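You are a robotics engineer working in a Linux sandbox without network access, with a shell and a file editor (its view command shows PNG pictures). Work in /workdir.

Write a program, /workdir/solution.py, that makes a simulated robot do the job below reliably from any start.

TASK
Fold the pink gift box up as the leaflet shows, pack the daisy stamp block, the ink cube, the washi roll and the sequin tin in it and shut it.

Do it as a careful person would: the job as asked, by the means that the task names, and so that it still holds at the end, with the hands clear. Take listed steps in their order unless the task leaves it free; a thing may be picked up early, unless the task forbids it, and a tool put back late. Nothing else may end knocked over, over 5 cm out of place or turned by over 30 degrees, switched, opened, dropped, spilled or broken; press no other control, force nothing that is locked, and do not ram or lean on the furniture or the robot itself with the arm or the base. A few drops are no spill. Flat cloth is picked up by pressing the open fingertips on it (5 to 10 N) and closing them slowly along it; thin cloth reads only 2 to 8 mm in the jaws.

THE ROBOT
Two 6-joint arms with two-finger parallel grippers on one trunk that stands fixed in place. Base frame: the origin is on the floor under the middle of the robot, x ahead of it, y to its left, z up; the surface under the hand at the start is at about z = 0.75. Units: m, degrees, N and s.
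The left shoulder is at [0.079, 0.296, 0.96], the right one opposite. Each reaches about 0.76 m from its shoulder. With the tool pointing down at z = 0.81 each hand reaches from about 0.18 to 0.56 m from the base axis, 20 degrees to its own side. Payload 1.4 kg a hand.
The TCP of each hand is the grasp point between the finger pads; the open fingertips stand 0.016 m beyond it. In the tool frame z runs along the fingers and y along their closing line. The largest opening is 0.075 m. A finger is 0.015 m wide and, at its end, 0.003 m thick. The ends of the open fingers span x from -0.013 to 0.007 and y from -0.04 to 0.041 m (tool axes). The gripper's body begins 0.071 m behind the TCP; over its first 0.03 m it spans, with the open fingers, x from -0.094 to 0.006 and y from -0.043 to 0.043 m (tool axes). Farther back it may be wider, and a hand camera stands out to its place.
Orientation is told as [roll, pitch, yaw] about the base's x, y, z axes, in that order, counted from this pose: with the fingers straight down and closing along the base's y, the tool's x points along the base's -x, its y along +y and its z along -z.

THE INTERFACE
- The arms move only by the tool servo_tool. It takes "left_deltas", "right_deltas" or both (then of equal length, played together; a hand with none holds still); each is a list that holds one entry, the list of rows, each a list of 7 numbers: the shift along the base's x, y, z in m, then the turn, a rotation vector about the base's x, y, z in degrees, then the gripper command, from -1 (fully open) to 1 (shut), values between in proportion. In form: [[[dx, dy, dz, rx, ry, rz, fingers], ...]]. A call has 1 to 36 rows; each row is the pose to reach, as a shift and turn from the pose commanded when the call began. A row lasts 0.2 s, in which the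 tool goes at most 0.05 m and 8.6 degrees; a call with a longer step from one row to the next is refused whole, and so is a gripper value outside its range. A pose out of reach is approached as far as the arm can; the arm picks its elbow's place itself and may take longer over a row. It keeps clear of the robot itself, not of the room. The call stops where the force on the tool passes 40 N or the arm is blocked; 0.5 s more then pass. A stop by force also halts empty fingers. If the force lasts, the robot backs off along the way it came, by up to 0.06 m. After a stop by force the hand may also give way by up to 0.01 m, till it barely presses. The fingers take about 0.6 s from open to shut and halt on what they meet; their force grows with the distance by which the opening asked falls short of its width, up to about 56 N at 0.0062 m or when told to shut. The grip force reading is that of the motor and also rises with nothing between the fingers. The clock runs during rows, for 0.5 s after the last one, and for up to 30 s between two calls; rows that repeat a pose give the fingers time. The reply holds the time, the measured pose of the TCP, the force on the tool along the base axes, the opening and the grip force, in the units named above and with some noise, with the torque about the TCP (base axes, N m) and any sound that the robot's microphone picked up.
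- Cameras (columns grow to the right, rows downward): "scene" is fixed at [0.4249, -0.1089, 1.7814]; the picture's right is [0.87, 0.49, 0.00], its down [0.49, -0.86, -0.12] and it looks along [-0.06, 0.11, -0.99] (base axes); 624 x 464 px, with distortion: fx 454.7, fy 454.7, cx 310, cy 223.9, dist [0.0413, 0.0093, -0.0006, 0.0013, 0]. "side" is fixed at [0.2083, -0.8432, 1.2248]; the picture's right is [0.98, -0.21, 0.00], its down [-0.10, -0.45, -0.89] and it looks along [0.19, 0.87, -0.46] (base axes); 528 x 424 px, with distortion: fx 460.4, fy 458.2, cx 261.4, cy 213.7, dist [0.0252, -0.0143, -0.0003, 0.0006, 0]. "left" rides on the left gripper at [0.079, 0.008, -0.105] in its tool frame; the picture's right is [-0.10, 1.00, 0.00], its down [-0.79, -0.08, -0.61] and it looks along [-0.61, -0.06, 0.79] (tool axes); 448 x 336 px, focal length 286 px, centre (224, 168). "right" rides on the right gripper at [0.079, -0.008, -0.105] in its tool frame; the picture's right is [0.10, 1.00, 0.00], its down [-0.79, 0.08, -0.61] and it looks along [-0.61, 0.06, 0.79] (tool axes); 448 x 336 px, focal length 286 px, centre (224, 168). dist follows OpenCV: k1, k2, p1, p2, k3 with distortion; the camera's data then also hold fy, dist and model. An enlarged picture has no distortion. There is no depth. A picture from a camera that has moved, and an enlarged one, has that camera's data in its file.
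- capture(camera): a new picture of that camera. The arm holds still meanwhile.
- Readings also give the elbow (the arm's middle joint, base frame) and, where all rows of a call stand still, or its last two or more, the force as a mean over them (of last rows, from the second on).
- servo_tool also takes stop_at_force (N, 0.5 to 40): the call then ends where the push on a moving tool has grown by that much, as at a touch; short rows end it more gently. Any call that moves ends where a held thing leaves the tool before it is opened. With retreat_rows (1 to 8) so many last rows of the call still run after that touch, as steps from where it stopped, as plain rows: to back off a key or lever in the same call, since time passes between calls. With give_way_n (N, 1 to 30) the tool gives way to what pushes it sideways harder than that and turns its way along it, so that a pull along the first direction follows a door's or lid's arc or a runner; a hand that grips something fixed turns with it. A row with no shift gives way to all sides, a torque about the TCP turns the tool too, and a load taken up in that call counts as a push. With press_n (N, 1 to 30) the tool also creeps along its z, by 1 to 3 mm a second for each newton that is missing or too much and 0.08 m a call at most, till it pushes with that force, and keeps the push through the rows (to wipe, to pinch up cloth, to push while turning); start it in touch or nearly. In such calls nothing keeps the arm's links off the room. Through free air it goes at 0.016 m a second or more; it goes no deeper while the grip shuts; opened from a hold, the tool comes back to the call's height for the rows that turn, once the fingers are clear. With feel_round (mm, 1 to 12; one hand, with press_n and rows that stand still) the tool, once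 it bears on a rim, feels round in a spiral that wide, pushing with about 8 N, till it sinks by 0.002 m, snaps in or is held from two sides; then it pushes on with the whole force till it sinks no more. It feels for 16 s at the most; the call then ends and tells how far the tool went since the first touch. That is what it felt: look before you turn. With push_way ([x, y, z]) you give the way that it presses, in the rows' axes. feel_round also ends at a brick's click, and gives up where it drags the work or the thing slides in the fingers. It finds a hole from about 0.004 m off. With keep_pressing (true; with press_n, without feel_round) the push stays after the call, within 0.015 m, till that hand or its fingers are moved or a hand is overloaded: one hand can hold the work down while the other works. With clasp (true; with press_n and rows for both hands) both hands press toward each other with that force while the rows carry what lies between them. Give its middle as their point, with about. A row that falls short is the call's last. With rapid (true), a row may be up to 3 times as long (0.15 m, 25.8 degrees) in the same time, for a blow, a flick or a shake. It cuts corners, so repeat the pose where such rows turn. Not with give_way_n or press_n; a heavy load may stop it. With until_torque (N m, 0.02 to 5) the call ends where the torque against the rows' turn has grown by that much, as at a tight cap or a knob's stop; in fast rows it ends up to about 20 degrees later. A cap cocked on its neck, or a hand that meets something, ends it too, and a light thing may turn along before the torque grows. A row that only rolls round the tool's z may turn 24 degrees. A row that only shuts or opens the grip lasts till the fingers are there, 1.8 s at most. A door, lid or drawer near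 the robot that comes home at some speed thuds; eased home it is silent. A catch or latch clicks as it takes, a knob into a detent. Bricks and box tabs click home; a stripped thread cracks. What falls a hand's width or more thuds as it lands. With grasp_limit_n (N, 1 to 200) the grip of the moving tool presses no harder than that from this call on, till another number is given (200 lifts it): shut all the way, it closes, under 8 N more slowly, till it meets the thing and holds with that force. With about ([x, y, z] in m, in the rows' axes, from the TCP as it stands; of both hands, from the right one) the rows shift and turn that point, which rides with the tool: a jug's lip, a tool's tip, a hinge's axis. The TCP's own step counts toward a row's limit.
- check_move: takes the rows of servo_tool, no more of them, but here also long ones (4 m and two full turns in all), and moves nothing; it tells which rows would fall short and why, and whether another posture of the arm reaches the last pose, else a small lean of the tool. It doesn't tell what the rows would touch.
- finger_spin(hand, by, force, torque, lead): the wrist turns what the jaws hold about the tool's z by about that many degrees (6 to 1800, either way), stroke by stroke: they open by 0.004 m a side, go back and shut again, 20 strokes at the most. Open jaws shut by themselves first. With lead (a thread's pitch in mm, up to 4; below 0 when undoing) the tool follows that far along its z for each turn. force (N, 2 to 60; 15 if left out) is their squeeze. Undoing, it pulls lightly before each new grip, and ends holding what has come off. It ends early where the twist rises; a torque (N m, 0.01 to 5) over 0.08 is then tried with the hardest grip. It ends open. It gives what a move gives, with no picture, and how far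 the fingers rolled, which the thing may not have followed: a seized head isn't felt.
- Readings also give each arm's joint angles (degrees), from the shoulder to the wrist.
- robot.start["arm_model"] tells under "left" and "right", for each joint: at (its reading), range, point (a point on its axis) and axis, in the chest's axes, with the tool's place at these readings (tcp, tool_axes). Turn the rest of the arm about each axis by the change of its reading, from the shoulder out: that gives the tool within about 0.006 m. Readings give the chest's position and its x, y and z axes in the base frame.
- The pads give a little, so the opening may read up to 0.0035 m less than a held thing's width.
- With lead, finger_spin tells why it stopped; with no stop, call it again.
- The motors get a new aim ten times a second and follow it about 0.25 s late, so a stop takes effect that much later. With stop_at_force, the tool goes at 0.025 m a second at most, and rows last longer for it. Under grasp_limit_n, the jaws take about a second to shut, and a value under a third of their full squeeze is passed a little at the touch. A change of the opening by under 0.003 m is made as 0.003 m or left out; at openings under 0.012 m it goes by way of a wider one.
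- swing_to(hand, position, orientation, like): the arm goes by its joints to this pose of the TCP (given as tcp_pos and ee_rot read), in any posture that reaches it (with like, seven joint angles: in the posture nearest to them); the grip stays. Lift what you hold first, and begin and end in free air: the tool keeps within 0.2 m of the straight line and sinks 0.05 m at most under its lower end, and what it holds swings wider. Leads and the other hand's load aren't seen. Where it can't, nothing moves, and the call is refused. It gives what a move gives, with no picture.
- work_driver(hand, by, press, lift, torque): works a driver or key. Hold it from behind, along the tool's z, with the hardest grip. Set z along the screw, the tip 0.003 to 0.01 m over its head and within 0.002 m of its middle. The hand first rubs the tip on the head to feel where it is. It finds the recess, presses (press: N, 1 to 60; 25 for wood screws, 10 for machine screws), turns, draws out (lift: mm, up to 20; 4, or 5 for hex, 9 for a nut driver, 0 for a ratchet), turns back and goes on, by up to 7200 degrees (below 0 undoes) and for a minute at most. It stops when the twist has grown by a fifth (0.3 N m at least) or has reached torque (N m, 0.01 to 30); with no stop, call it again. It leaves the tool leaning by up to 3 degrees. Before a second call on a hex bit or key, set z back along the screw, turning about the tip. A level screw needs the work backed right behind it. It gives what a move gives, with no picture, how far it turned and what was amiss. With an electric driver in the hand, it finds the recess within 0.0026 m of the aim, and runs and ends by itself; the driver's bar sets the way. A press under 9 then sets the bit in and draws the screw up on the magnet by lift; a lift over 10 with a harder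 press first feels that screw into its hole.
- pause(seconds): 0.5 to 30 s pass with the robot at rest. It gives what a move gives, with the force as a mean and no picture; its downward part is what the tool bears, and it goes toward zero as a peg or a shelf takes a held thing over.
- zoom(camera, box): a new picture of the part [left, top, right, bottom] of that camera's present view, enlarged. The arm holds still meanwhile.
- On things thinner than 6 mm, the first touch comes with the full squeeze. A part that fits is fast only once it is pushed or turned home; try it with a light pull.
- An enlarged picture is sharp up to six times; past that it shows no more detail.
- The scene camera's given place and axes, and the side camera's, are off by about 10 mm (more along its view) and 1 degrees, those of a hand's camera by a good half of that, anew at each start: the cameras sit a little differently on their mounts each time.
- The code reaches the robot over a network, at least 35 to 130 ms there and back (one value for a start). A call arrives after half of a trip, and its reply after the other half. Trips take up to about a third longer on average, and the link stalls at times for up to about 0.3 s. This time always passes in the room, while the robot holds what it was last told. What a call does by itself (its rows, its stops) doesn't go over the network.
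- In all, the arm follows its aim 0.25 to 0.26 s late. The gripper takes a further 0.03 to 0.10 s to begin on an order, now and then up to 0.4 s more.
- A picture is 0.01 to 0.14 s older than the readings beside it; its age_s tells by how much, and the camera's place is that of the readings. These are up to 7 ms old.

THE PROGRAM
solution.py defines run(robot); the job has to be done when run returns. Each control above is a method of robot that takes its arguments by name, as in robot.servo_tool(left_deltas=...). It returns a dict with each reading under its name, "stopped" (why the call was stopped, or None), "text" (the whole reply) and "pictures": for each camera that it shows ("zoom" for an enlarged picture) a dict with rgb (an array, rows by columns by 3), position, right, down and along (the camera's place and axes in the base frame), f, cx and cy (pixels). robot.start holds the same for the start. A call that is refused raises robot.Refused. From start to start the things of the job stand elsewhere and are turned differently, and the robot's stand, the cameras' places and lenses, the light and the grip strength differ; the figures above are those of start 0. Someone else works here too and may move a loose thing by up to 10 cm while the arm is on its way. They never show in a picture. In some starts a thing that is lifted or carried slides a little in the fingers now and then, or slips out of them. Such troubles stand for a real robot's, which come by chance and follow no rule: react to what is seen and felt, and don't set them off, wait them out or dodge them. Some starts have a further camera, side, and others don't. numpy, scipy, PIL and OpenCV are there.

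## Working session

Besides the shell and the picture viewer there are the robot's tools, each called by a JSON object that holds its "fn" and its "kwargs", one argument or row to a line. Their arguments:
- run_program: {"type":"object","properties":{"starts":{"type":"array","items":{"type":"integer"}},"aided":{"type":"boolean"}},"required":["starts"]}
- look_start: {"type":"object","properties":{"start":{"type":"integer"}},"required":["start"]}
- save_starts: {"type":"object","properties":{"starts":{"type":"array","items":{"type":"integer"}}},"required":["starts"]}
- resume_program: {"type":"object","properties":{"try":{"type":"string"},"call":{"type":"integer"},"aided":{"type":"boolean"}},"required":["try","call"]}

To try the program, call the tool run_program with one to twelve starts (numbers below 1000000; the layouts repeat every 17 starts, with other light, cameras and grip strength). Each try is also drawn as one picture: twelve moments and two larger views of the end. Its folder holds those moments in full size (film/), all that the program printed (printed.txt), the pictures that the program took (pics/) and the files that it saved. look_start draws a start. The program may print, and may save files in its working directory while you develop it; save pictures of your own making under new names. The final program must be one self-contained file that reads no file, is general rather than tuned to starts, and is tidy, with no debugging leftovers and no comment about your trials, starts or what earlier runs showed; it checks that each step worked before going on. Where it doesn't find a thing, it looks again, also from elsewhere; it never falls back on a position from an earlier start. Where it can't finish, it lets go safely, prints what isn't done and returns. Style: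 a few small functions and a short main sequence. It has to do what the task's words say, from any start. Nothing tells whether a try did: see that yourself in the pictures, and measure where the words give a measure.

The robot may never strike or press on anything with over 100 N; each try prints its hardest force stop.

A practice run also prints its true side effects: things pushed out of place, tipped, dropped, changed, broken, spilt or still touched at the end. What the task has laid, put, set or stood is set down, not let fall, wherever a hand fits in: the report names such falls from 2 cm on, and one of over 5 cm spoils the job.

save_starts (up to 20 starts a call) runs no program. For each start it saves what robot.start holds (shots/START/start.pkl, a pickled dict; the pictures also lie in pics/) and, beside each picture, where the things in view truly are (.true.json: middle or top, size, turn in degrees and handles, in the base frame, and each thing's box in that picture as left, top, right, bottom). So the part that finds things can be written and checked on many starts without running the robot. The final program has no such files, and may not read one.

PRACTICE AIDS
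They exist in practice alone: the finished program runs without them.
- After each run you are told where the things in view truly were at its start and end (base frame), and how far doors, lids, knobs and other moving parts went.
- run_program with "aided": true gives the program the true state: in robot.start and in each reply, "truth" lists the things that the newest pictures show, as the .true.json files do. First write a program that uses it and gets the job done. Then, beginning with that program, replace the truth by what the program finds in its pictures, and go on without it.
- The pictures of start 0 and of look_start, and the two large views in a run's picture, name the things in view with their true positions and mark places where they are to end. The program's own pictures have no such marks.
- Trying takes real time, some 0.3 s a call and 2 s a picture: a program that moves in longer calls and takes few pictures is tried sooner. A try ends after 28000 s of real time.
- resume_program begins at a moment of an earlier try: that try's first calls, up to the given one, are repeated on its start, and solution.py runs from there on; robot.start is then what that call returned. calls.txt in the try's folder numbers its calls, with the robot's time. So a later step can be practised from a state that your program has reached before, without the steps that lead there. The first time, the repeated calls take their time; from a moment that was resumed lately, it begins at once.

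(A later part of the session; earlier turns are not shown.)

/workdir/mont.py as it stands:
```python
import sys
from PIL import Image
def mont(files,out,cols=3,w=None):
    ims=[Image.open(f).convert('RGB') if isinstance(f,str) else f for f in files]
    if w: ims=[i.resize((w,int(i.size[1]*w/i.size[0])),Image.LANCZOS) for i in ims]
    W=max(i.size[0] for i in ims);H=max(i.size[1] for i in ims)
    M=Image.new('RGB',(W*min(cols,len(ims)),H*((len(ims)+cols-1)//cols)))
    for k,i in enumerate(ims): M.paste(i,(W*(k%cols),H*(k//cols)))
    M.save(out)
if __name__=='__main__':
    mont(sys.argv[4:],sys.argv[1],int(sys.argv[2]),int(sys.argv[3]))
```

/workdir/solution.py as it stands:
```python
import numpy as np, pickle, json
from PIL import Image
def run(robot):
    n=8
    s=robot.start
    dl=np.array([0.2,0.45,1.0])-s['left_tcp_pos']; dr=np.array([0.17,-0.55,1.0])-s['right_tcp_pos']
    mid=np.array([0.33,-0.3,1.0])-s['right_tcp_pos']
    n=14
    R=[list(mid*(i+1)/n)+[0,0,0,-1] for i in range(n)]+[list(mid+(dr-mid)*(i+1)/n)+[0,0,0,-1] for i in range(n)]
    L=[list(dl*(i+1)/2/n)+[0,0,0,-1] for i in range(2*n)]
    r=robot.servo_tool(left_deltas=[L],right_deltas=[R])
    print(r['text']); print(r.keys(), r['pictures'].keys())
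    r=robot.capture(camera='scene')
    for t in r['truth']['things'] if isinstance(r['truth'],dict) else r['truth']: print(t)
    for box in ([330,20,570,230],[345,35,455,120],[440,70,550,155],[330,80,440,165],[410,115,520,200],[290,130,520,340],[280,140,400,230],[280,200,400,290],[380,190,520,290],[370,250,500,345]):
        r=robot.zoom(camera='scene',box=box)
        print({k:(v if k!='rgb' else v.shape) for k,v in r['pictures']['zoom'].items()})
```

View /tmp/m0.png

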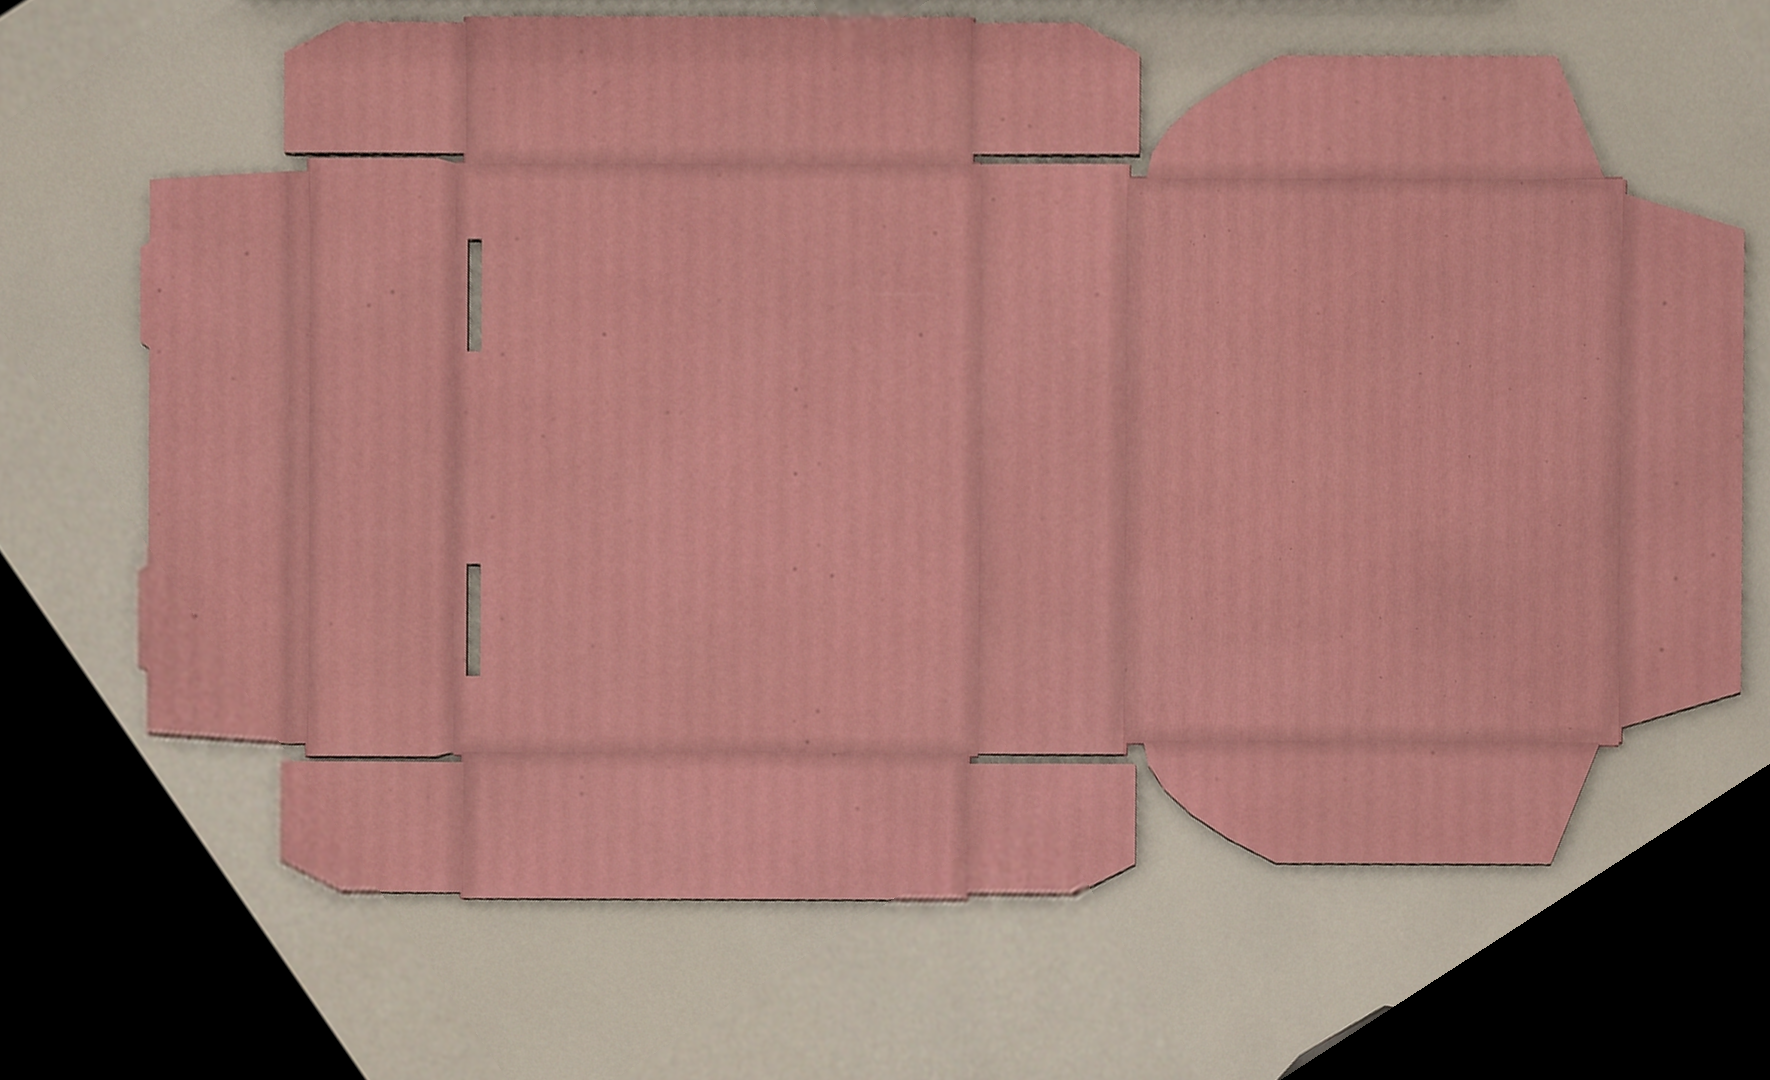

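```bash
cd /workdir
cat > lib0.py <<'E'
import numpy as np, pickle, json, cv2, time
from scipy.spatial.transform import Rotation as Rot
R0=np.diag([-1.,1,-1])
def rot(axis,deg):
    a=np.array({'x':[1,0,0],'y':[0,1,0],'z':[0,0,1]}[axis] if isinstance(axis,str) else axis,float)
    return Rot.from_rotvec(a/np.linalg.norm(a)*np.radians(deg)).as_matrix()
def ang(R): return np.degrees(Rot.from_matrix(R).as_rotvec())
class Rig:
    def __init__(s,robot):
        s.robot=robot; s.r=robot.start; s.cmd={}; s.grip={}
        for h in('left','right'):
            s.cmd[h]=s.pose(h); s.grip[h]=float(np.clip(1-2*s.r[h+'_opening']/0.075,-1,1))
    def pose(s,h):
        return np.array(s.r[h+'_tcp_pos']),Rot.from_euler('xyz',s.r[h+'_ee_rot'],degrees=True).as_matrix()@R0
    def move(s,step=0.03,turn=7,**kw):
        paths={h:kw.pop(h) for h in('left','right') if h in kw}
        m=max(len(p) for p in paths.values()); rows={h:[] for h in paths}
        cur={h:(*s.cmd[h],s.grip[h]) for h in paths}
        for i in range(m):
            nx={}
            for h,p in paths.items():
                w=p[min(i,len(p)-1)]; nx[h]=tuple(cur[h][k] if (k>=len(w) or w[k] is None) else w[k] for k in range(3))
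            n=max(1,*[int(np.ceil(max(np.linalg.norm(np.array(nx[h][0])-cur[h][0])/step,np.linalg.norm(ang(nx[h][1]@cur[h][1].T))/turn))) for h in paths])
            for h in paths:
                rv=Rot.from_matrix(nx[h][1]@cur[h][1].T).as_rotvec()
                for k in range(1,n+1):
                    t=k/n; rows[h].append((np.array(cur[h][0])*(1-t)+np.array(nx[h][0])*t,Rot.from_rotvec(rv*t).as_matrix()@cur[h][1],cur[h][2]*(1-t)+nx[h][2]*t))
            cur=nx
        N=len(next(iter(rows.values())))
        for a in range(0,N,36):
            args={h+'_deltas':[[[*map(float,p-s.cmd[h][0]),*map(float,ang(R@s.cmd[h][1].T)),float(np.clip(g,-1,1))] for p,R,g in r[a:a+36]]] for h,r in rows.items()}
            s.r=s.robot.servo_tool(**args,**kw)
            for h,r in rows.items():
                p,R,g=r[a:a+36][-1]; s.cmd[h]=(p,R); s.grip[h]=g
            if s.r['stopped']:
                print('STOP',s.r['stopped'])
                for h in rows: s.cmd[h]=(s.pose(h)[0],s.cmd[h][1])
                return False
        return True
    def show(s,h,tag=''):
        p,R=s.pose(h)
        print(tag,h[0],'t%.1f'%s.r['time'],np.round(p*1000,1),'err',np.round((p-s.cmd[h][0])*1000,1),np.round(ang(R@s.cmd[h][1].T),1),'F',s.r[h+'_ft_force'],'o',s.r[h+'_opening'])
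    def zoom(s,cam,p,half):
        c=s.robot.start['pictures'][cam] if cam in s.robot.start['pictures'] and cam in('scene','side') else s.robot.capture(camera=cam)['pictures'][cam]
        d=np.array(p)-c['position']; z=d@c['along']; x=d@c['right']/z*c['f']+c['cx']; y=d@c['down']/z*c['f']+c['cy']; w=half/z*c['f']
        H,W=c['rgb'].shape[:2]
        s.r=s.robot.zoom(camera=cam,box=[int(max(0,x-w)),int(max(0,y-w*H/W)),int(min(W,x+w)),int(min(H,y+w*H/W))])
        return s.r['pictures']['zoom']
    def truth(s,tag=''):
        T=s.r['truth']; T=T['things'] if isinstance(T,dict) else T
        d={t['name'].replace('pink gift box','').strip():t for t in T}
        b=d.get('')
        print(tag,'TRUE',b and (b['centre'],b['yaw'],b['tilt']),{''.join(w[0] for w in k.split()):t['now'] for k,t in d.items() if 'now' in t and abs(t['now'])>0.4})
        return d
E
cat lib0.py > solution.py; cat >> solution.py <<'E'
def run(robot):
    g=Rig(robot)
    P=np.array([0.36,-0.38,0.88])
    g.move(right=[(P,R0,-1)]); g.show('right')
    print(robot.check_move(right_deltas=[[[1.0,0,0,0,0,0,-1]]]))
    g.zoom('side',P+[0,0,0.05],0.14)
    g.move(right=[(P,R0,1),(),(),()]); g.show('right')
    g.zoom('side',P+[0,0,0.02],0.06); robot.capture(camera='right')
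    R=rot('z',-110)@R0
    g.move(right=[(P,R,1)]); g.show('right')
    g.zoom('side',P+[0,0,0.05],0.14);g.zoom('side',P+[0,0,0.02],0.06)
    g.move(right=[(P,R,0),(),(),()]); g.show('right')
    g.zoom('side',P+[0,0,0.02],0.06)
    P=np.array([0.36,-0.56,0.80])
    g.move(right=[(P+[0,0,0.05],R0,1),(P,)]); g.show('right')
    for z in np.arange(0.78,0.735,-0.003):
        g.move(right=[([0.36,-0.56,z],)]); g.show('right',round(z,3))
        if abs(z-0.762)<1e-4: g.zoom('side',[0.36,-0.56,0.77],0.05)
    g.move(right=[(P,)]); g.show('right')
    for f in(3,6):
        g.move(right=[([0.36,-0.56,0.73],)],step=0.004,stop_at_force=f); g.show('right'); 
        if f==3: print(g.r['text'])
        g.move(right=[(P,)]); g.show('right')
    for d in [0.001]*6+[-0.001]*8:
        P=P+[d,d,d]; g.move(right=[(P,)]); g.show('right')
E
```

```text
(no output)
```

{"fn": "run_program", "kwargs": {
  "starts": [9],
  "aided": true
}}

```text
start 9: the program ran to its end; ended at 48 s after 48 calls; force stops 0; side effects: none; picture: runs/003_start9/film.png
truly, at the start (base frame, m): pink gift box middle [0.398, -0.153, 0.751], turned -177.0 degrees; daisy stamp block middle [0.499, 0.195, 0.768], turned -88.0 degrees; pink gift box inside top [0.398, -0.155, 0.753], turned -177.0 degrees; ink cube middle [0.497, 0.115, 0.768], turned -98.0 degrees; washi roll middle [0.409, 0.198, 0.768], turned 88.0 degrees; sequin tin middle [0.407, 0.118, 0.767], turned -82.0 degrees; order board middle [0.453, 0.156, 0.754], turned -92.0 degrees; pink gift box right front ear middle [0.272, -0.047, 0.751], turned to -0.0 degrees (shut 90.0, open 0.0); pink gift box right side middle [0.278, -0.16, 0.751], turned to 0.0 degrees (shut 90.0, open 0.0); pink gift box front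 wall middle [0.392, -0.043, 0.751], turned to -0.0 degrees (shut 90.0, open 0.0); pink gift box wall top middle [0.391, -0.015, 0.751], turned to -0.0 degrees (shut 90.0, open 0.0); pink gift box inner wall middle [0.389, 0.012, 0.751], turned to 0.0 degrees (shut 90.0, open 0.0); pink gift box right back ear middle [0.284, -0.27, 0.751], turned to 0.0 degrees (shut 90.0, open 0.0); pink gift box back wall middle [0.404, -0.264, 0.751], turned to -0.0 degrees (shut 90.0, open 0.0); pink gift box left front ear middle [0.513, -0.035, 0.751], turned to -0.0 degrees (shut 90.0, open 0.0); pink gift box left side middle [0.519, -0.147, 0.751], turned to 0.0 degrees (shut 90.0, open 0.0)
truly, at the end (base frame, m): pink gift box middle [0.398, -0.153, 0.751], turned -177.0 degrees; daisy stamp block middle [0.499, 0.195, 0.768], turned -88.0 degrees; pink gift box inside top [0.398, -0.155, 0.753], turned -177.0 degrees; ink cube middle [0.497, 0.115, 0.768], turned -98.0 degrees; washi roll middle [0.409, 0.198, 0.768], turned 88.0 degrees; sequin tin middle [0.407, 0.118, 0.767], turned -82.0 degrees; pink gift box lid flap middle [0.415, -0.47, 0.751], turned to 0.0 degrees (shut 90.0, open 0.0); pink gift box right lid wing middle [0.3, -0.378, 0.751], turned to 0.0 degrees (shut 90.0, open 0.0); pink gift box lid middle [0.41, -0.369, 0.751], turned to 0.0 degrees (shut 90.0, open 0.0); order board middle [0.453, 0.156, 0.754], turned -92.0 degrees; pink gift box left lid wing middle [0.521, -0.366, 0.751], turned to 0.0 degrees (shut 90.0, open 0.0); pink gift box inner wall middle [0.389, 0.012, 0.751], turned to 0.0 degrees (shut 90.0, open 0.0); pink gift box right back ear middle [0.284, -0.27, 0.751], turned to 0.0 degrees (shut 90.0, open 0.0); pink gift box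 back wall middle [0.404, -0.264, 0.751], turned to -0.0 degrees (shut 90.0, open 0.0); pink gift box wall top middle [0.391, -0.015, 0.751], turned to -0.0 degrees (shut 90.0, open 0.0); pink gift box front wall middle [0.392, -0.043, 0.751], turned to -0.0 degrees (shut 90.0, open 0.0)
truly, parts that move: pink gift box right front ear turns from 90 (shut) to 0 (open) degrees: -0 at the start, -0 to -0 on the way, -0 at the end; pink gift box right side turns from 90 (shut) to 0 (open) degrees: 0 at the start, 0 to 0 on the way, 0 at the end; pink gift box front wall turns from 90 (shut) to 0 (open) degrees: -0 at the start, -0 to -0 on the way, -0 at the end; pink gift box wall top turns from 90 (shut) to 0 (open) degrees: -0 at the start, -0 to -0 on the way, -0 at the end; pink gift box inner wall turns from 90 (shut) to 0 (open) degrees: 0 at the start, 0 to 0 on the way, 0 at the end; pink gift box right back ear turns from 90 (shut) to 0 (open) degrees: 0 at the start, 0 to 0 on the way, 0 at the end; pink gift box back wall turns from 90 (shut) to 0 (open) degrees: -0 at the start, -0 to -0 on the way, -0 at the end; pink gift box left front ear turns from 90 (shut) to 0 (open) degrees: -0 at the start, -0 to -0 on the way, -0 at the end
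92.1, 72.8, 89.2, 16.9]
left_elbow: [0.143, 0.275, 1.215]
right_tcp_pos: [0.3644, -0.5623, 0.7675]
right_ee_rot: [-0.7, -0.5, -0.1]
right_ft_force: [0.2, 0.6, 2.3]
right_torque: [-0.02, -0.01, -0.02]
right_opening: 0.0
right_grasp_force: 39.0
right_joint angles: [-36.9, 47.9, 0.0, 86.6, 44.7, 90.3, -36.8]
right_elbow: [0.2331, -0.4299, 1.137]
right joints allow a turn about the tool's z of: [160.0, -80.0]
chest position: [0.0001, 0.0002, 0.9599]
chest axes: [[1.0, 0.0, 0.0], [0.0, 1.0, -0.0001], [0.0, 0.0001, 1.0]]
stopped in row 14 (right hand): the force on the tool changed by as much as was asked; the commanded pose now lies on the row's line, as far along as the tool got
 r t32.7 [ 362.6 -560.9  790.1] err [ 2.6 -0.9 -9.9] [-0.8 -0.6 -0.1] F [1.2, 0.8, -1.2] o 0.0
STOP stopped in row 16 (right hand): the force on the tool changed by as much as was asked; the commanded pose now lies on the row's line, as far along as the tool got
 r t36.4 [ 363.9 -562.1  767.5] err [0. 0. 0.] [-1.3 -1.2 -0.1] F [-0.1, 0.4, 3.1] o 0.0
 r t37.3 [ 361.5 -560.   790.3] err [ 1.5  0.  -9.7] [-1.3 -1.2 -0.1] F [0.7, 0.2, -0.3] o 0.0
 r t38.1 [ 358.6 -557.7  791.4] err [-2.4  1.3 -9.6] [-0.8 -0.6 -0.1] F [0.6, 0.2, -0.5] o 0.0
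 r t38.9 [ 358.5 -556.6  791.7] err [ -3.5   1.4 -10.3] [-0.7 -0.4 -0. ] F [-0.1, -1.2, -2.0] o 0.0
 r t39.6 [ 358.5 -555.8  791.9] err [ -4.5   1.2 -11.1] [-0.6 -0.3  0.1] F [0.5, -0.9, -1.4] o 0.0
 r t40.4 [ 358.  -554.9  792. ] err [ -6.    1.1 -12. ] [-0.5 -0.2  0.1] F [-0.6, 0.2, -1.1] o 0.0
 r t41.1 [ 357.4 -554.1  792.5] err [ -7.6   0.9 -12.5] [-0.3 -0.   0.1] F [-0.4, -0.1, -1.8] o 0.0
 r t41.9 [ 357.4 -552.7  792.8] err [ -8.6   1.3 -13.2] [-0.2  0.2  0.1] F [-0.2, -1.0, -1.5] o 0.0
 r t42.7 [ 357.5 -552.6  793. ] err [ -7.5   2.4 -12. ] [-0.2  0.2  0.1] F [-0.8, -0.7, -0.9] o 0.0
 r t43.4 [ 357.4 -552.9  793. ] err [ -6.6   3.1 -11. ] [-0.2  0.2  0.1] F [-1.3, 0.4, -1.0] o 0.0
 r t44.2 [ 357.1 -553.6  792.9] err [ -5.9   3.4 -10.1] [-0.3  0.2  0. ] F [0.1, 0.3, -0.4] o 0.0
 r t44.9 [ 357.  -554.4  792.8] err [-5.   3.6 -9.2] [-0.3  0.1 -0.1] F [-1.0, 0.4, -1.2] o 0.0
 r t45.7 [ 356.9 -554.8  792.8] err [-4.1  4.2 -8.2] [-0.3  0.1 -0.2] F [0.0, 0.0, -0.8] o 0.0
 r t46.5 [ 356.7 -555.   793. ] err [-3.3  5.  -7. ] [-0.4  0.  -0.2] F [-0.5, 0.1, -0.1] o 0.0
 r t47.2 [ 356.9 -555.4  793. ] err [-2.1  5.6 -6. ] [-0.4  0.  -0.2] F [1.0, -1.1, -0.9] o 0.0
 r t48.0 [ 356.2 -556.4  792.9] err [-1.8  5.6 -5.1] [-0.4 -0.1 -0.3] F [1.2, -0.9, -0.8] o 0.0
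```

```bash
cd /workdir; d=$(ls -d runs/*|tail -1); head -c 4500 $d/printed.txt; python3 mont.py /tmp/m0.png 4 0 $(ls $d/pics/*.png | grep -v 000_)
```

```text
 r t3.0 [ 352.4 -377.   883.3] err [-7.6  3.   3.3] [-0.2  1.1 -1.3] F [-0.9, 0.6, 0.0] o 0.075
{'stopped': None, 'text': 'right hand would fall short: row 1 (row 1: joint 4 at its end (1 is at the shoulder); short by 0.843 m and 0.0 degrees; no clear posture reaches the last pose from here)', 'right hand would fall short': 'row 1 (row 1: joint 4 at its end (1 is at the shoulder); short by 0.843 m and 0.0 degrees; no clear posture reaches the last pose from here)', 'truth': [{'name': 'pink gift box', 'centre': [0.398, -0.153, 0.751], 'size': [0.193, 0.173, 0.003], 'yaw': -177.0, 'tilt': 0, 'foot_top_z': [0.75, 0.753]}, {'name': 'daisy stamp block', 'centre': [0.499, 0.195, 0.768], 'size': [0.045, 0.045, 0.02], 'yaw': -88.0, 'tilt': 0, 'foot_top_z': [0.758, 0.778]}, {'name': 'pink gift box inside', 'top': [0.398, -0.155, 0.753], 'size': [0.166, 0.136], 'yaw': -177.0}, {'name': 'ink cube', 'centre': [0.497, 0.115, 0.768], 'size': [0.034, 0.034, 0.02], 'yaw': -98.0, 'tilt': 0, 'foot_top_z': [0.758, 0.778]}, {'name': 'washi roll', 'centre': [0.409, 0.198, 0.768], 'size': [0.046, 0.046, 0.02], 'yaw': 88.0, 'tilt': 0, 'foot_top_z': [0.758, 0.778]}, {'name': 'sequin tin', 'centre': [0.407, 0.118, 0.767], 'size': [0.048, 0.048, 0.019], 'yaw': -82.0, 'tilt': 0, 'foot_top_z': [0.758, 0.777]}, {'name': 'pink gift box right lid wing', 'centre': [0.3, -0.378, 0.751], 'handles': [[0.287, -0.39, 0.751]], 'moves': 'turns', 'axis': [-0.05, 1.0, 0.0], 'pivot': [0.318, -0.374, 0.751], 'now': 0.0, 'shut_open': [90.0, 0.0]}, {'name': 'pink gift box lid', 'centre': [0.41, -0.369, 0.751], 'moves': 'turns', 'axis': [-1.0, -0.05, 0.0],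 'pivot': [0.406, -0.288, 0.751], 'now': 0.0, 'shut_open': [90.0, 0.0]}, {'name': 'pink gift box lid flap', 'centre': [0.415, -0.47, 0.751], 'handles': [[0.416, -0.482, 0.751]], 'moves': 'turns', 'axis': [-1.0, -0.05, 0.0], 'pivot': [0.414, -0.45, 0.751], 'now': 0.0, 'shut_open': [90.0, 0.0]}, {'name': 'pink gift box back wall', 'centre': [0.404, -0.264, 0.751], 'moves': 'turns', 'axis': [-1.0, -0.05, 0.0], 'pivot': [0.403, -0.24, 0.751], 'now': -0.0, 'shut_open': [90.0, 0.0]}, {'name': 'pink gift box right back ear', 'centre': [0.284, -0.27, 0.751], 'handles': [[0.289, -0.29, 0.751]], 'moves': 'turns', 'axis': [-1.0, -0.05, 0.0], 'pivot': [0.282, -0.243, 0.751], 'now': 0.0, 'shut_open': [90.0, 0.0]}, {'name': 'pink gift box left lid wing', 'centre': [0.521, -0.366, 0.751], 'handles': [[0.534, -0.377, 0.751]], 'moves': 'turns', 'axis': [0.05, -1.0, 0.0], 'pivot': [0.502, -0.364, 0.751], 'now': 0.0, 'shut_open': [90.0, 0.0]}, {'name': 'order board', 'centre': [0.453, 0.156, 0.754], 'size': [0.15, 0.18, 0.008], 'yaw': -92.0, 'tilt': 0, 'foot_top_z': [0.75, 0.758]}, {'name': 'pink gift box left back ear', 'centre': [0.524, -0.257, 0.751], 'handles': [[0.516, -0.278, 0.751]], 'moves': 'turns', 'axis': [-1.0, -0.05, 0.0], 'pivot': [0.524, -0.23, 0.751], 'now': 0.0, 'shut_open': [90.0, 0.0]}, {'name': 'pink gift box right side', 'centre': [0.278, -0.16, 0.751], 'moves': 'turns', 'axis': [-0.05, 1.0, 0.0], 'pivot': [0.302, -0.158, 0.751], 'now': 0.0, 'shut_open': [90.0, 0.0]}, {'name': 'pink gift box inner wall', 'centre': [0.389, 0.012, 0.751], 'handles': [[0.389, 0.027, 0.751]], 'moves': 'turns', 'axis': [1.0, 0.05, 0.0], 'pivot': [0.391, -0.012, 0.751], 'now': 0.0, 'shut_open': [90.0, 0.0]}], 'pictures': {}}
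 r t4.9 [ 354.  -378.1  882.4] err [-6.   1.9  2.4] [-0.1  1.  -0.2] F [-2.5, 0.8, -0.3] o 0.0
 r t8.8 [ 358.5 -379.   877.7] err [-1.5  1.  -2.3] [0.1 1.2 3.1] F [1.4, 0.0, 0.1] o 0.0
 r t10.6 [ 359.2 -379.7  876.5] err [-0.8  0.3 -3.5] [0.1 1.2 0.8] F [1.0, -1.0, 0.2] o 0.038
 r t14.8 [ 358.3 -556.   810.7] err [-1.7  4.  10.7] [ 0.1  0.6 -0.4] F [0.1, 1.0, -0.1] o 0.0
0.78 r t15.6 [ 361.5 -559.   791.7] err [ 1.5  1.  11.7] [-0.4 -0.1 -0.2] F [0.6, -0.1, 0.0] o 0.0
0.777 r t16.4 [ 364.  -560.7  789.4] err [ 4.  -0.7 12.4] [-0.8 -0.7 -0.2] F [1.2, -0.1, 0.5] o 0.0
0.774 r t17.1 [ 364.1 -561.1  785.9] err [ 4.1 -1.1 11.9] [-0.8 -0.6 -0.2] F [-0.3, 0.1, 1.3] o 0.0
0.771 r t17.9 [ 364.3 -561.3  782.8] err [ 4.3 -1.3 11.8] [-0.8 -0.6 -0.2] F [0.1, 0.5, 1.4] o 0.0
0.768 r t18.7 [ 364.6 -561.4  779.9] err [ 4.6 -1.4 11.9] [-0.8 -0.6 -0.2] F [-0.6, 0.9, 1.3] o 0.0
0.765 r t19.4 [ 363.9 -561.   774.9] err [ 3.9 -1.   9.9] [-0.6 -0.4 -0.2] F [-0.2, 0.1, 0.8] o 0.0
0.762 r t20.2 [ 364.2 -561.6  772.6] err [ 4.2 -1.6 10.6] [-0.6 -0.4 -0.2] F [1.0, 0.3, 0.3] o 0.0
0.759 r t21.0 [ 364.5 -561.6  769.6] err [ 4.5 -1.6 10.6]
```

View /tmp/m0.png

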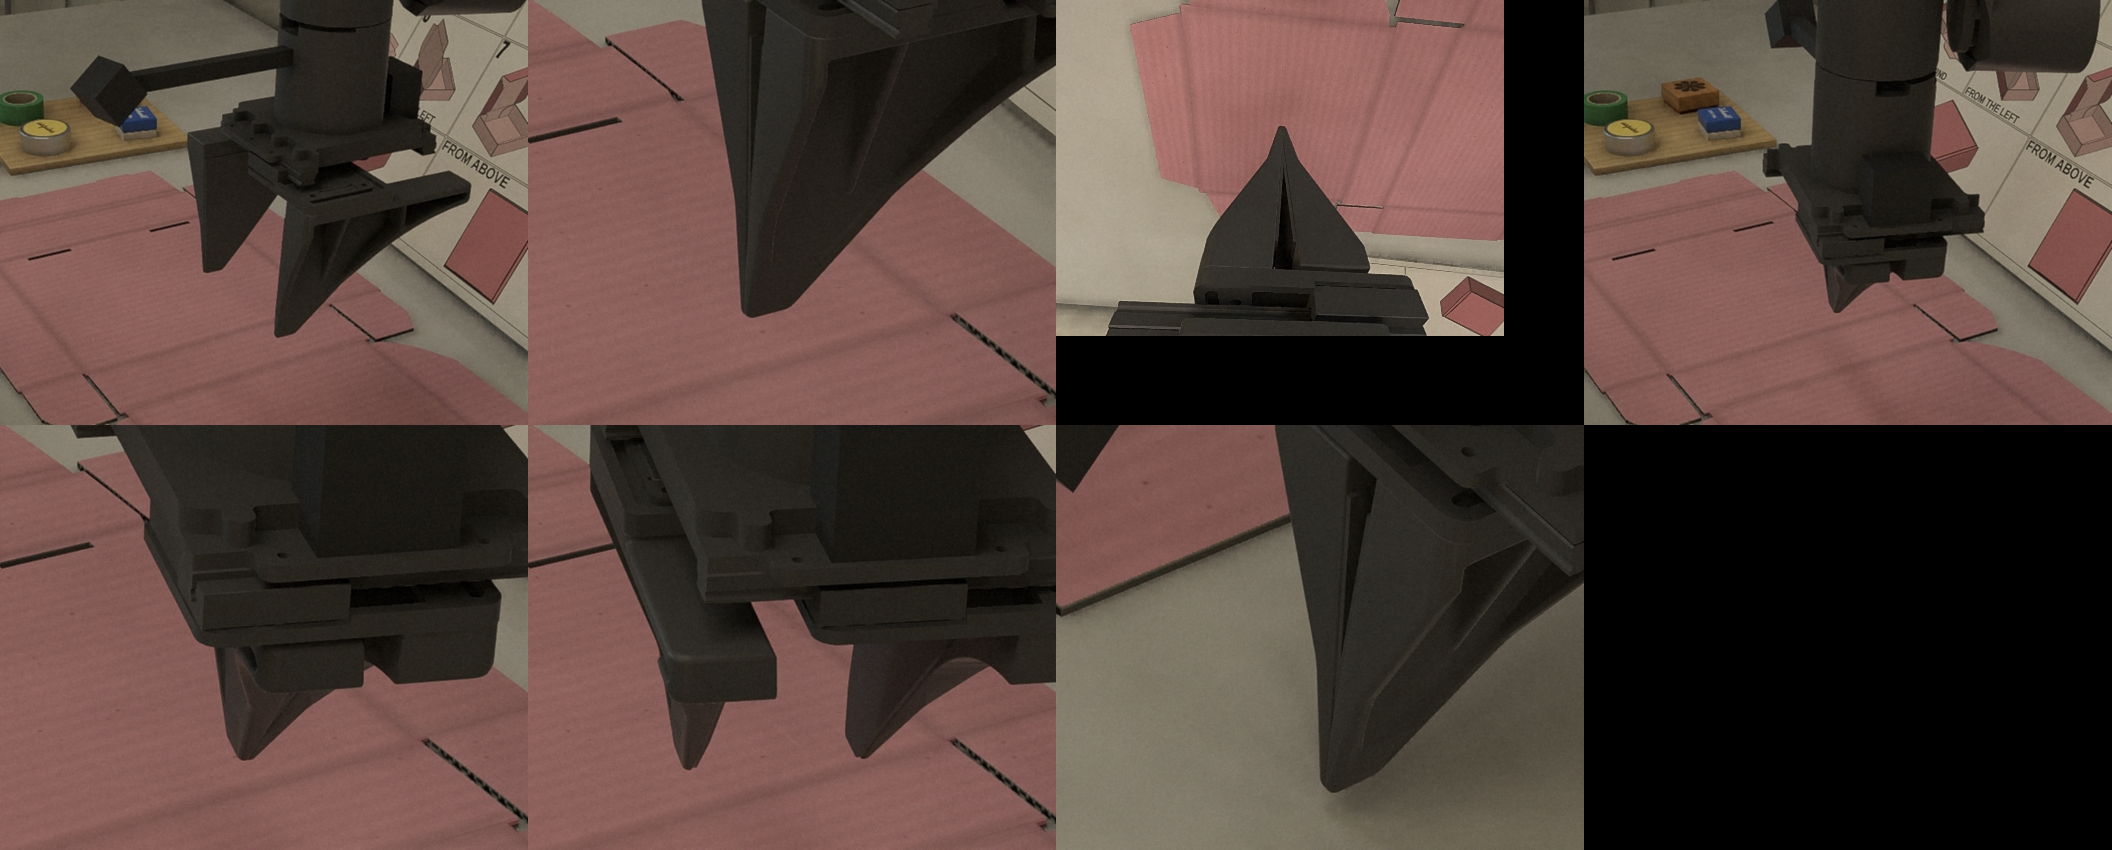

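```bash
cd /workdir; d=$(ls -d runs/*|tail -1); sed -n 14,25p $d/printed.txt | cut -c1-200
```

```text
0.759 r t21.0 [ 364.5 -561.6  769.6] err [ 4.5 -1.6 10.6] [-0.6 -0.4 -0.2] F [-0.1, 0.7, -0.1] o 0.0
0.756 r t21.8 [ 364.8 -562.3  767.5] err [ 4.8 -2.3 11.5] [-0.8 -0.6 -0.2] F [0.4, 0.0, 0.4] o 0.0
0.753 r t22.6 [ 365.1 -562.6  767. ] err [ 5.1 -2.6 14. ] [-0.8 -0.7 -0.2] F [0.3, 0.3, 2.4] o 0.0
0.75 r t23.4 [ 365.3 -562.5  766.9] err [ 5.3 -2.5 16.9] [-0.8 -0.7 -0.2] F [0.3, 0.3, 5.8] o 0.0
0.747 r t24.1 [ 365.2 -562.6  766.8] err [ 5.2 -2.6 19.8] [-0.8 -0.7 -0.2] F [1.1, 0.8, 7.5] o 0.0
0.744 r t24.9 [ 365.2 -562.6  766.7] err [ 5.2 -2.6 22.7] [-0.8 -0.7 -0.2] F [1.0, 0.9, 7.6] o 0.0
0.741 r t25.6 [ 365.1 -562.6  766.5] err [ 5.1 -2.6 25.5] [-0.8 -0.7 -0.2] F [0.5, 1.2, 9.3] o 0.0
0.738 r t26.4 [ 365.1 -562.6  766.4] err [ 5.1 -2.6 28.4] [-0.8 -0.7 -0.2] F [-0.1, 0.7, 10.4] o 0.0
0.735 r t27.2 [ 364.9 -562.7  766.1] err [ 4.9 -2.7 31.1] [-0.8 -0.7 -0.2] F [-1.1, 1.9, 11.1] o 0.0
 r t28.3 [ 356.5 -555.9  785.5] err [ -3.5   4.1 -14.5] [ 0.6  1.2 -0.1] F [-0.5, 0.7, -0.2] o 0.0
STOP stopped in row 14 (right hand): the force on the tool changed by as much as was asked; the commanded pose now lies on the row's line, as far along as the tool got
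 r t31.7 [ 364.4 -562.3  767.5] err [0. 0. 0.] [-0.7 -0.5 -0.1] F [0.2, 0.6, 2.3] o 0.0
```

```bash
cd /workdir; cat > kin.py <<'E'
J6=[0,1,3,4,5,6]
def rodr(a,t):
    K=np.array([[0,-a[2],a[1]],[a[2],0,-a[0]],[-a[1],a[0],0]])
    return np.eye(3)+np.sin(t)*K+(1-np.cos(t))*K@K
class Kin:
    def __init__(s,m,chest):
        s.q0=np.radians(np.array(m['at'])[J6]); s.lim=np.radians(np.array(m['range'])[J6])
        s.pt=np.array(m['point'])[J6]+chest; s.ax=np.array(m['axis'])[J6]; s.ax/=np.linalg.norm(s.ax,axis=1)[:,None]
        s.p=np.array(m['tcp'])+chest; s.R=Rot.from_matrix(np.array(m['tool_axes']).T).as_matrix()
    def fk(s,q,jac=False):
        R=np.eye(3);t=np.zeros(3);P=[];A=[]
        for a,c,d in zip(s.ax,s.pt,q-s.q0):
            P.append(R@c+t);A.append(R@a); r=rodr(a,d); t=t+R@(c-r@c); R=R@r
        p=R@s.p+t
        if jac: return p,R@s.R,np.vstack([np.cross(A,p-np.array(P)).T,np.array(A).T]),np.array(P)
        return p,R@s.R
    def ik(s,p,R,q):
        q=q.copy()
        for _ in range(60):
            a,B,J,_=s.fk(q,True); e=np.r_[p-a,0.2*Rot.from_matrix(R@B.T).as_rotvec()]; J[3:]*=0.2
            if np.linalg.norm(e)<1e-6: break
            d=np.linalg.solve(J.T@J+1e-5*np.eye(6),J.T@e); q=np.clip(q+d*min(1,0.3/np.abs(d).max()),s.lim[:,0],s.lim[:,1])
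        return q,np.linalg.norm(e)
E
cat lib0.py kin.py > solution.py; cat >> solution.py <<'E'
def run(robot):
    g=Rig(robot); rng=np.random.default_rng(1); log=[]
    K={h:Kin(robot.start['arm_model'][h],np.array(robot.start['chest position'])) for h in g.cmd}
    q={h:K[h].q0 for h in K}
    rec=lambda t:log.append((t,{k:v for k,v in g.r.items() if k not in('pictures','truth')},dict(g.cmd)))
    rec('start')
    g.move(left=[()],right=[()]); rec('still')
    for x,y,z,t in((0.3,0.3,0.9,0),(0.45,0.2,0.87,0),(0.25,0.4,0.85,0),(0.5,0.2,0.9,-35)):
        for h,sg in(('left',1),('right',-1)): q[h],e=K[h].ik(np.array([x,sg*y,z]),rot('y',t)@R0,q[h])
        g.move(**{h:[K[h].fk(q[h])] for h in K}); rec('go')
        for amp,step in((4,0.03),(4,0.005),(4,0.01)):
            d=rng.choice([-1,1],6)*np.radians(amp)
            for sg in(1,-1,1):
                g.move(step=step,**{h:[K[h].fk(q[h]+sg*d)] for h in K}); rec('j%g'%step)
            g.r=robot.pause(seconds=1); rec('pause')
    pickle.dump(log,open('log.pkl','wb'))
E
```

```text
(no output)
```

{"fn": "run_program", "kwargs": {
  "starts": [10,14]
}}

```text
start 10: the program ran to its end; ended at 120 s after 53 calls; force stops 0; side effects: none; picture: runs/004_start10/film.png
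truly, at the start (base frame, m): pink gift box middle [0.477, -0.131, 0.751], turned 176.0 degrees; daisy stamp block middle [0.346, 0.181, 0.768], turned 109.0 degrees; pink gift box inside top [0.477, -0.133, 0.753], turned 176.0 degrees; ink cube middle [0.326, 0.258, 0.768], turned 99.0 degrees; washi roll middle [0.433, 0.203, 0.768], turned -75.0 degrees; sequin tin middle [0.413, 0.281, 0.767], turned 115.0 degrees; order board middle [0.38, 0.231, 0.754], turned 105.0 degrees; pink gift box right front ear middle [0.365, -0.011, 0.751], turned to -0.0 degrees (shut 90.0, open 0.0); pink gift box right side middle [0.357, -0.123, 0.751], turned to 0.0 degrees (shut 90.0, open 0.0); pink gift box inner wall middle [0.489, 0.034, 0.751], turned to 0.0 degrees (shut 90.0, open 0.0); pink gift box right back ear middle [0.349, -0.233, 0.751], turned to 0.0 degrees (shut 90.0, open 0.0); pink gift box front wall middle [0.485, -0.021, 0.751], turned to -0.0 degrees (shut 90.0, open 0.0); pink gift box wall top middle [0.487, 0.007, 0.751], turned to -0.0 degrees (shut 90.0, open 0.0); pink gift box back wall middle [0.469, -0.242, 0.751], turned to -0.0 degrees (shut 90.0, open 0.0); pink gift box right lid wing middle [0.351, -0.342, 0.751], turned to 0.0 degrees (shut 90.0, open 0.0); pink gift box left front ear middle [0.605, -0.027, 0.751], turned to -0.0 degrees (shut 90.0, open 0.0)
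truly, at the end (base frame, m): pink gift box middle [0.477, -0.131, 0.751], turned 176.0 degrees; daisy stamp block middle [0.346, 0.181, 0.768], turned 109.0 degrees; pink gift box inside top [0.477, -0.133, 0.753], turned 176.0 degrees; ink cube middle [0.326, 0.258, 0.768], turned 99.0 degrees; washi roll middle [0.433, 0.203, 0.768], turned -75.0 degrees; sequin tin middle [0.413, 0.281, 0.767], turned 115.0 degrees; pink gift box back wall middle [0.469, -0.242, 0.751], turned to -0.0 degrees (shut 90.0, open 0.0); pink gift box left back ear middle [0.589, -0.249, 0.751], turned to 0.0 degrees (shut 90.0, open 0.0); order board middle [0.38, 0.231, 0.754], turned 105.0 degrees; pink gift box lid middle [0.462, -0.347, 0.751], turned to 0.0 degrees (shut 90.0, open 0.0); pink gift box left side middle [0.597, -0.14, 0.751], turned to 0.0 degrees (shut 90.0, open 0.0); pink gift box left lid wing middle [0.572, -0.358, 0.751], turned to 0.0 degrees (shut 90.0, open 0.0); pink gift box right back ear middle [0.349, -0.233, 0.751], turned to 0.0 degrees (shut 90.0, open 0.0); gift box leaflet middle [0.721, -0.2, 0.883], turned -94.0 degrees; pink gift box right side middle [0.357, -0.123, 0.751], turned to 0.0 degrees (shut 90.0, open 0.0); pink gift box right lid wing middle [0.351, -0.342, 0.751], turned to 0.0 degrees (shut 90.0, open 0.0)
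truly, parts that move: pink gift box right front ear turns from 90 (shut) to 0 (open) degrees: -0 at the start, -0 to -0 on the way, -0 at the end; pink gift box right side turns from 90 (shut) to 0 (open) degrees: 0 at the start, 0 to 0 on the way, 0 at the end; pink gift box inner wall turns from 90 (shut) to 0 (open) degrees: 0 at the start, 0 to 0 on the way, 0 at the end; pink gift box right back ear turns from 90 (shut) to 0 (open) degrees: 0 at the start, 0 to 0 on the way, 0 at the end; pink gift box front wall turns from 90 (shut) to 0 (open) degrees: -0 at the start, -0 to -0 on the way, -0 at the end; pink gift box wall top turns from 90 (shut) to 0 (open) degrees: -0 at the start, -0 to -0 on the way, -0 at the end; pink gift box back wall turns from 90 (shut) to 0 (open) degrees: -0 at the start, -0 to -0 on the way, -0 at the end; pink gift box right lid wing turns from 90 (shut) to 0 (open) degrees: 0 at the start, 0 to 0 on the way, 0 at the end

start 14: the program ran to its end; ended at 119 s after 53 calls; force stops 0; side effects: none; picture: runs/004_start14/film.png
truly, at the start (base frame, m): pink gift box middle [0.51, -0.159, 0.751], turned 166.0 degrees; daisy stamp block middle [0.635, 0.144, 0.768], turned -128.0 degrees; pink gift box inside top [0.509, -0.16, 0.753], turned 166.0 degrees; ink cube middle [0.581, 0.085, 0.768], turned -138.0 degrees; washi roll middle [0.568, 0.205, 0.768], turned 48.0 degrees; sequin tin middle [0.514, 0.145, 0.767], turned -122.0 degrees; pink gift box right side middle [0.393, -0.129, 0.751], turned to 0.0 degrees (shut 90.0, open 0.0); pink gift box right back ear middle [0.366, -0.236, 0.751], turned to 0.0 degrees (shut 90.0, open 0.0); pink gift box right front ear middle [0.421, -0.02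, 0.751], turned to -0.0 degrees (shut 90.0, open 0.0); pink gift box right lid wing middle [0.349, -0.344, 0.751], turned to 0.0 degrees (shut 90.0, open 0.0); pink gift box back wall middle [0.483, -0.266, 0.751], turned to -0.0 degrees (shut 90.0, open 0.0); pink gift box front wall middle [0.537, -0.051, 0.751], turned to -0.0 degrees (shut 90.0, open 0.0); pink gift box wall top middle [0.544, -0.025, 0.751], turned to -0.0 degrees (shut 90.0, open 0.0); pink gift box inner wall middle [0.55, 0.001, 0.751], turned to 0.0 degrees (shut 90.0, open 0.0); pink gift box lid middle [0.457, -0.368, 0.751], turned to 0.0 degrees (shut 90.0, open 0.0); pink gift box left side middle [0.627, -0.188, 0.751], turned to 0.0 degrees (shut 90.0, open 0.0)
truly, at the end (base frame, m): pink gift box middle [0.51, -0.159, 0.751], turned 166.0 degrees; daisy stamp block middle [0.635, 0.144, 0.768], turned -128.0 degrees; pink gift box inside top [0.509, -0.16, 0.753], turned 166.0 degrees; ink cube middle [0.581, 0.085, 0.768], turned -138.0 degrees; washi roll middle [0.568, 0.205, 0.768], turned 48.0 degrees; sequin tin middle [0.514, 0.145, 0.767], turned -122.0 degrees; pink gift box back wall middle [0.483, -0.266, 0.751], turned to -0.0 degrees (shut 90.0, open 0.0); order board middle [0.574, 0.145, 0.754], turned -132.0 degrees; pink gift box left back ear middle [0.6, -0.295, 0.751], turned to 0.0 degrees (shut 90.0, open 0.0); pink gift box left side middle [0.627, -0.188, 0.751], turned to 0.0 degrees (shut 90.0, open 0.0); pink gift box right back ear middle [0.366, -0.236, 0.751], turned to 0.0 degrees (shut 90.0, open 0.0); pink gift box lid middle [0.457, -0.368, 0.751], turned to 0.0 degrees (shut 90.0, open 0.0); pink gift box right side middle [0.393, -0.129,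 0.751], turned to 0.0 degrees (shut 90.0, open 0.0); pink gift box left lid wing middle [0.563, -0.399, 0.751], turned to 0.0 degrees (shut 90.0, open 0.0); pink gift box front wall middle [0.537, -0.051, 0.751], turned to -0.0 degrees (shut 90.0, open 0.0); pink gift box right lid wing middle [0.349, -0.344, 0.751], turned to 0.0 degrees (shut 90.0, open 0.0)
truly, parts that move: pink gift box right side turns from 90 (shut) to 0 (open) degrees: 0 at the start, 0 to 0 on the way, 0 at the end; pink gift box right back ear turns from 90 (shut) to 0 (open) degrees: 0 at the start, 0 to 0 on the way, 0 at the end; pink gift box right front ear turns from 90 (shut) to 0 (open) degrees: -0 at the start, -0 to -0 on the way, -0 at the end; pink gift box right lid wing turns from 90 (shut) to 0 (open) degrees: 0 at the start, 0 to 0 on the way, 0 at the end; pink gift box back wall turns from 90 (shut) to 0 (open) degrees: -0 at the start, -0 to -0 on the way, -0 at the end; pink gift box front wall turns from 90 (shut) to 0 (open) degrees: -0 at the start, -0 to -0 on the way, -0 at the end; pink gift box wall top turns from 90 (shut) to 0 (open) degrees: -0 at the start, -0 to -0 on the way, -0 at the end; pink gift box inner wall turns from 90 (shut) to 0 (open) degrees: 0 at the start, 0 to 0 on the way, 0 at the end
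```

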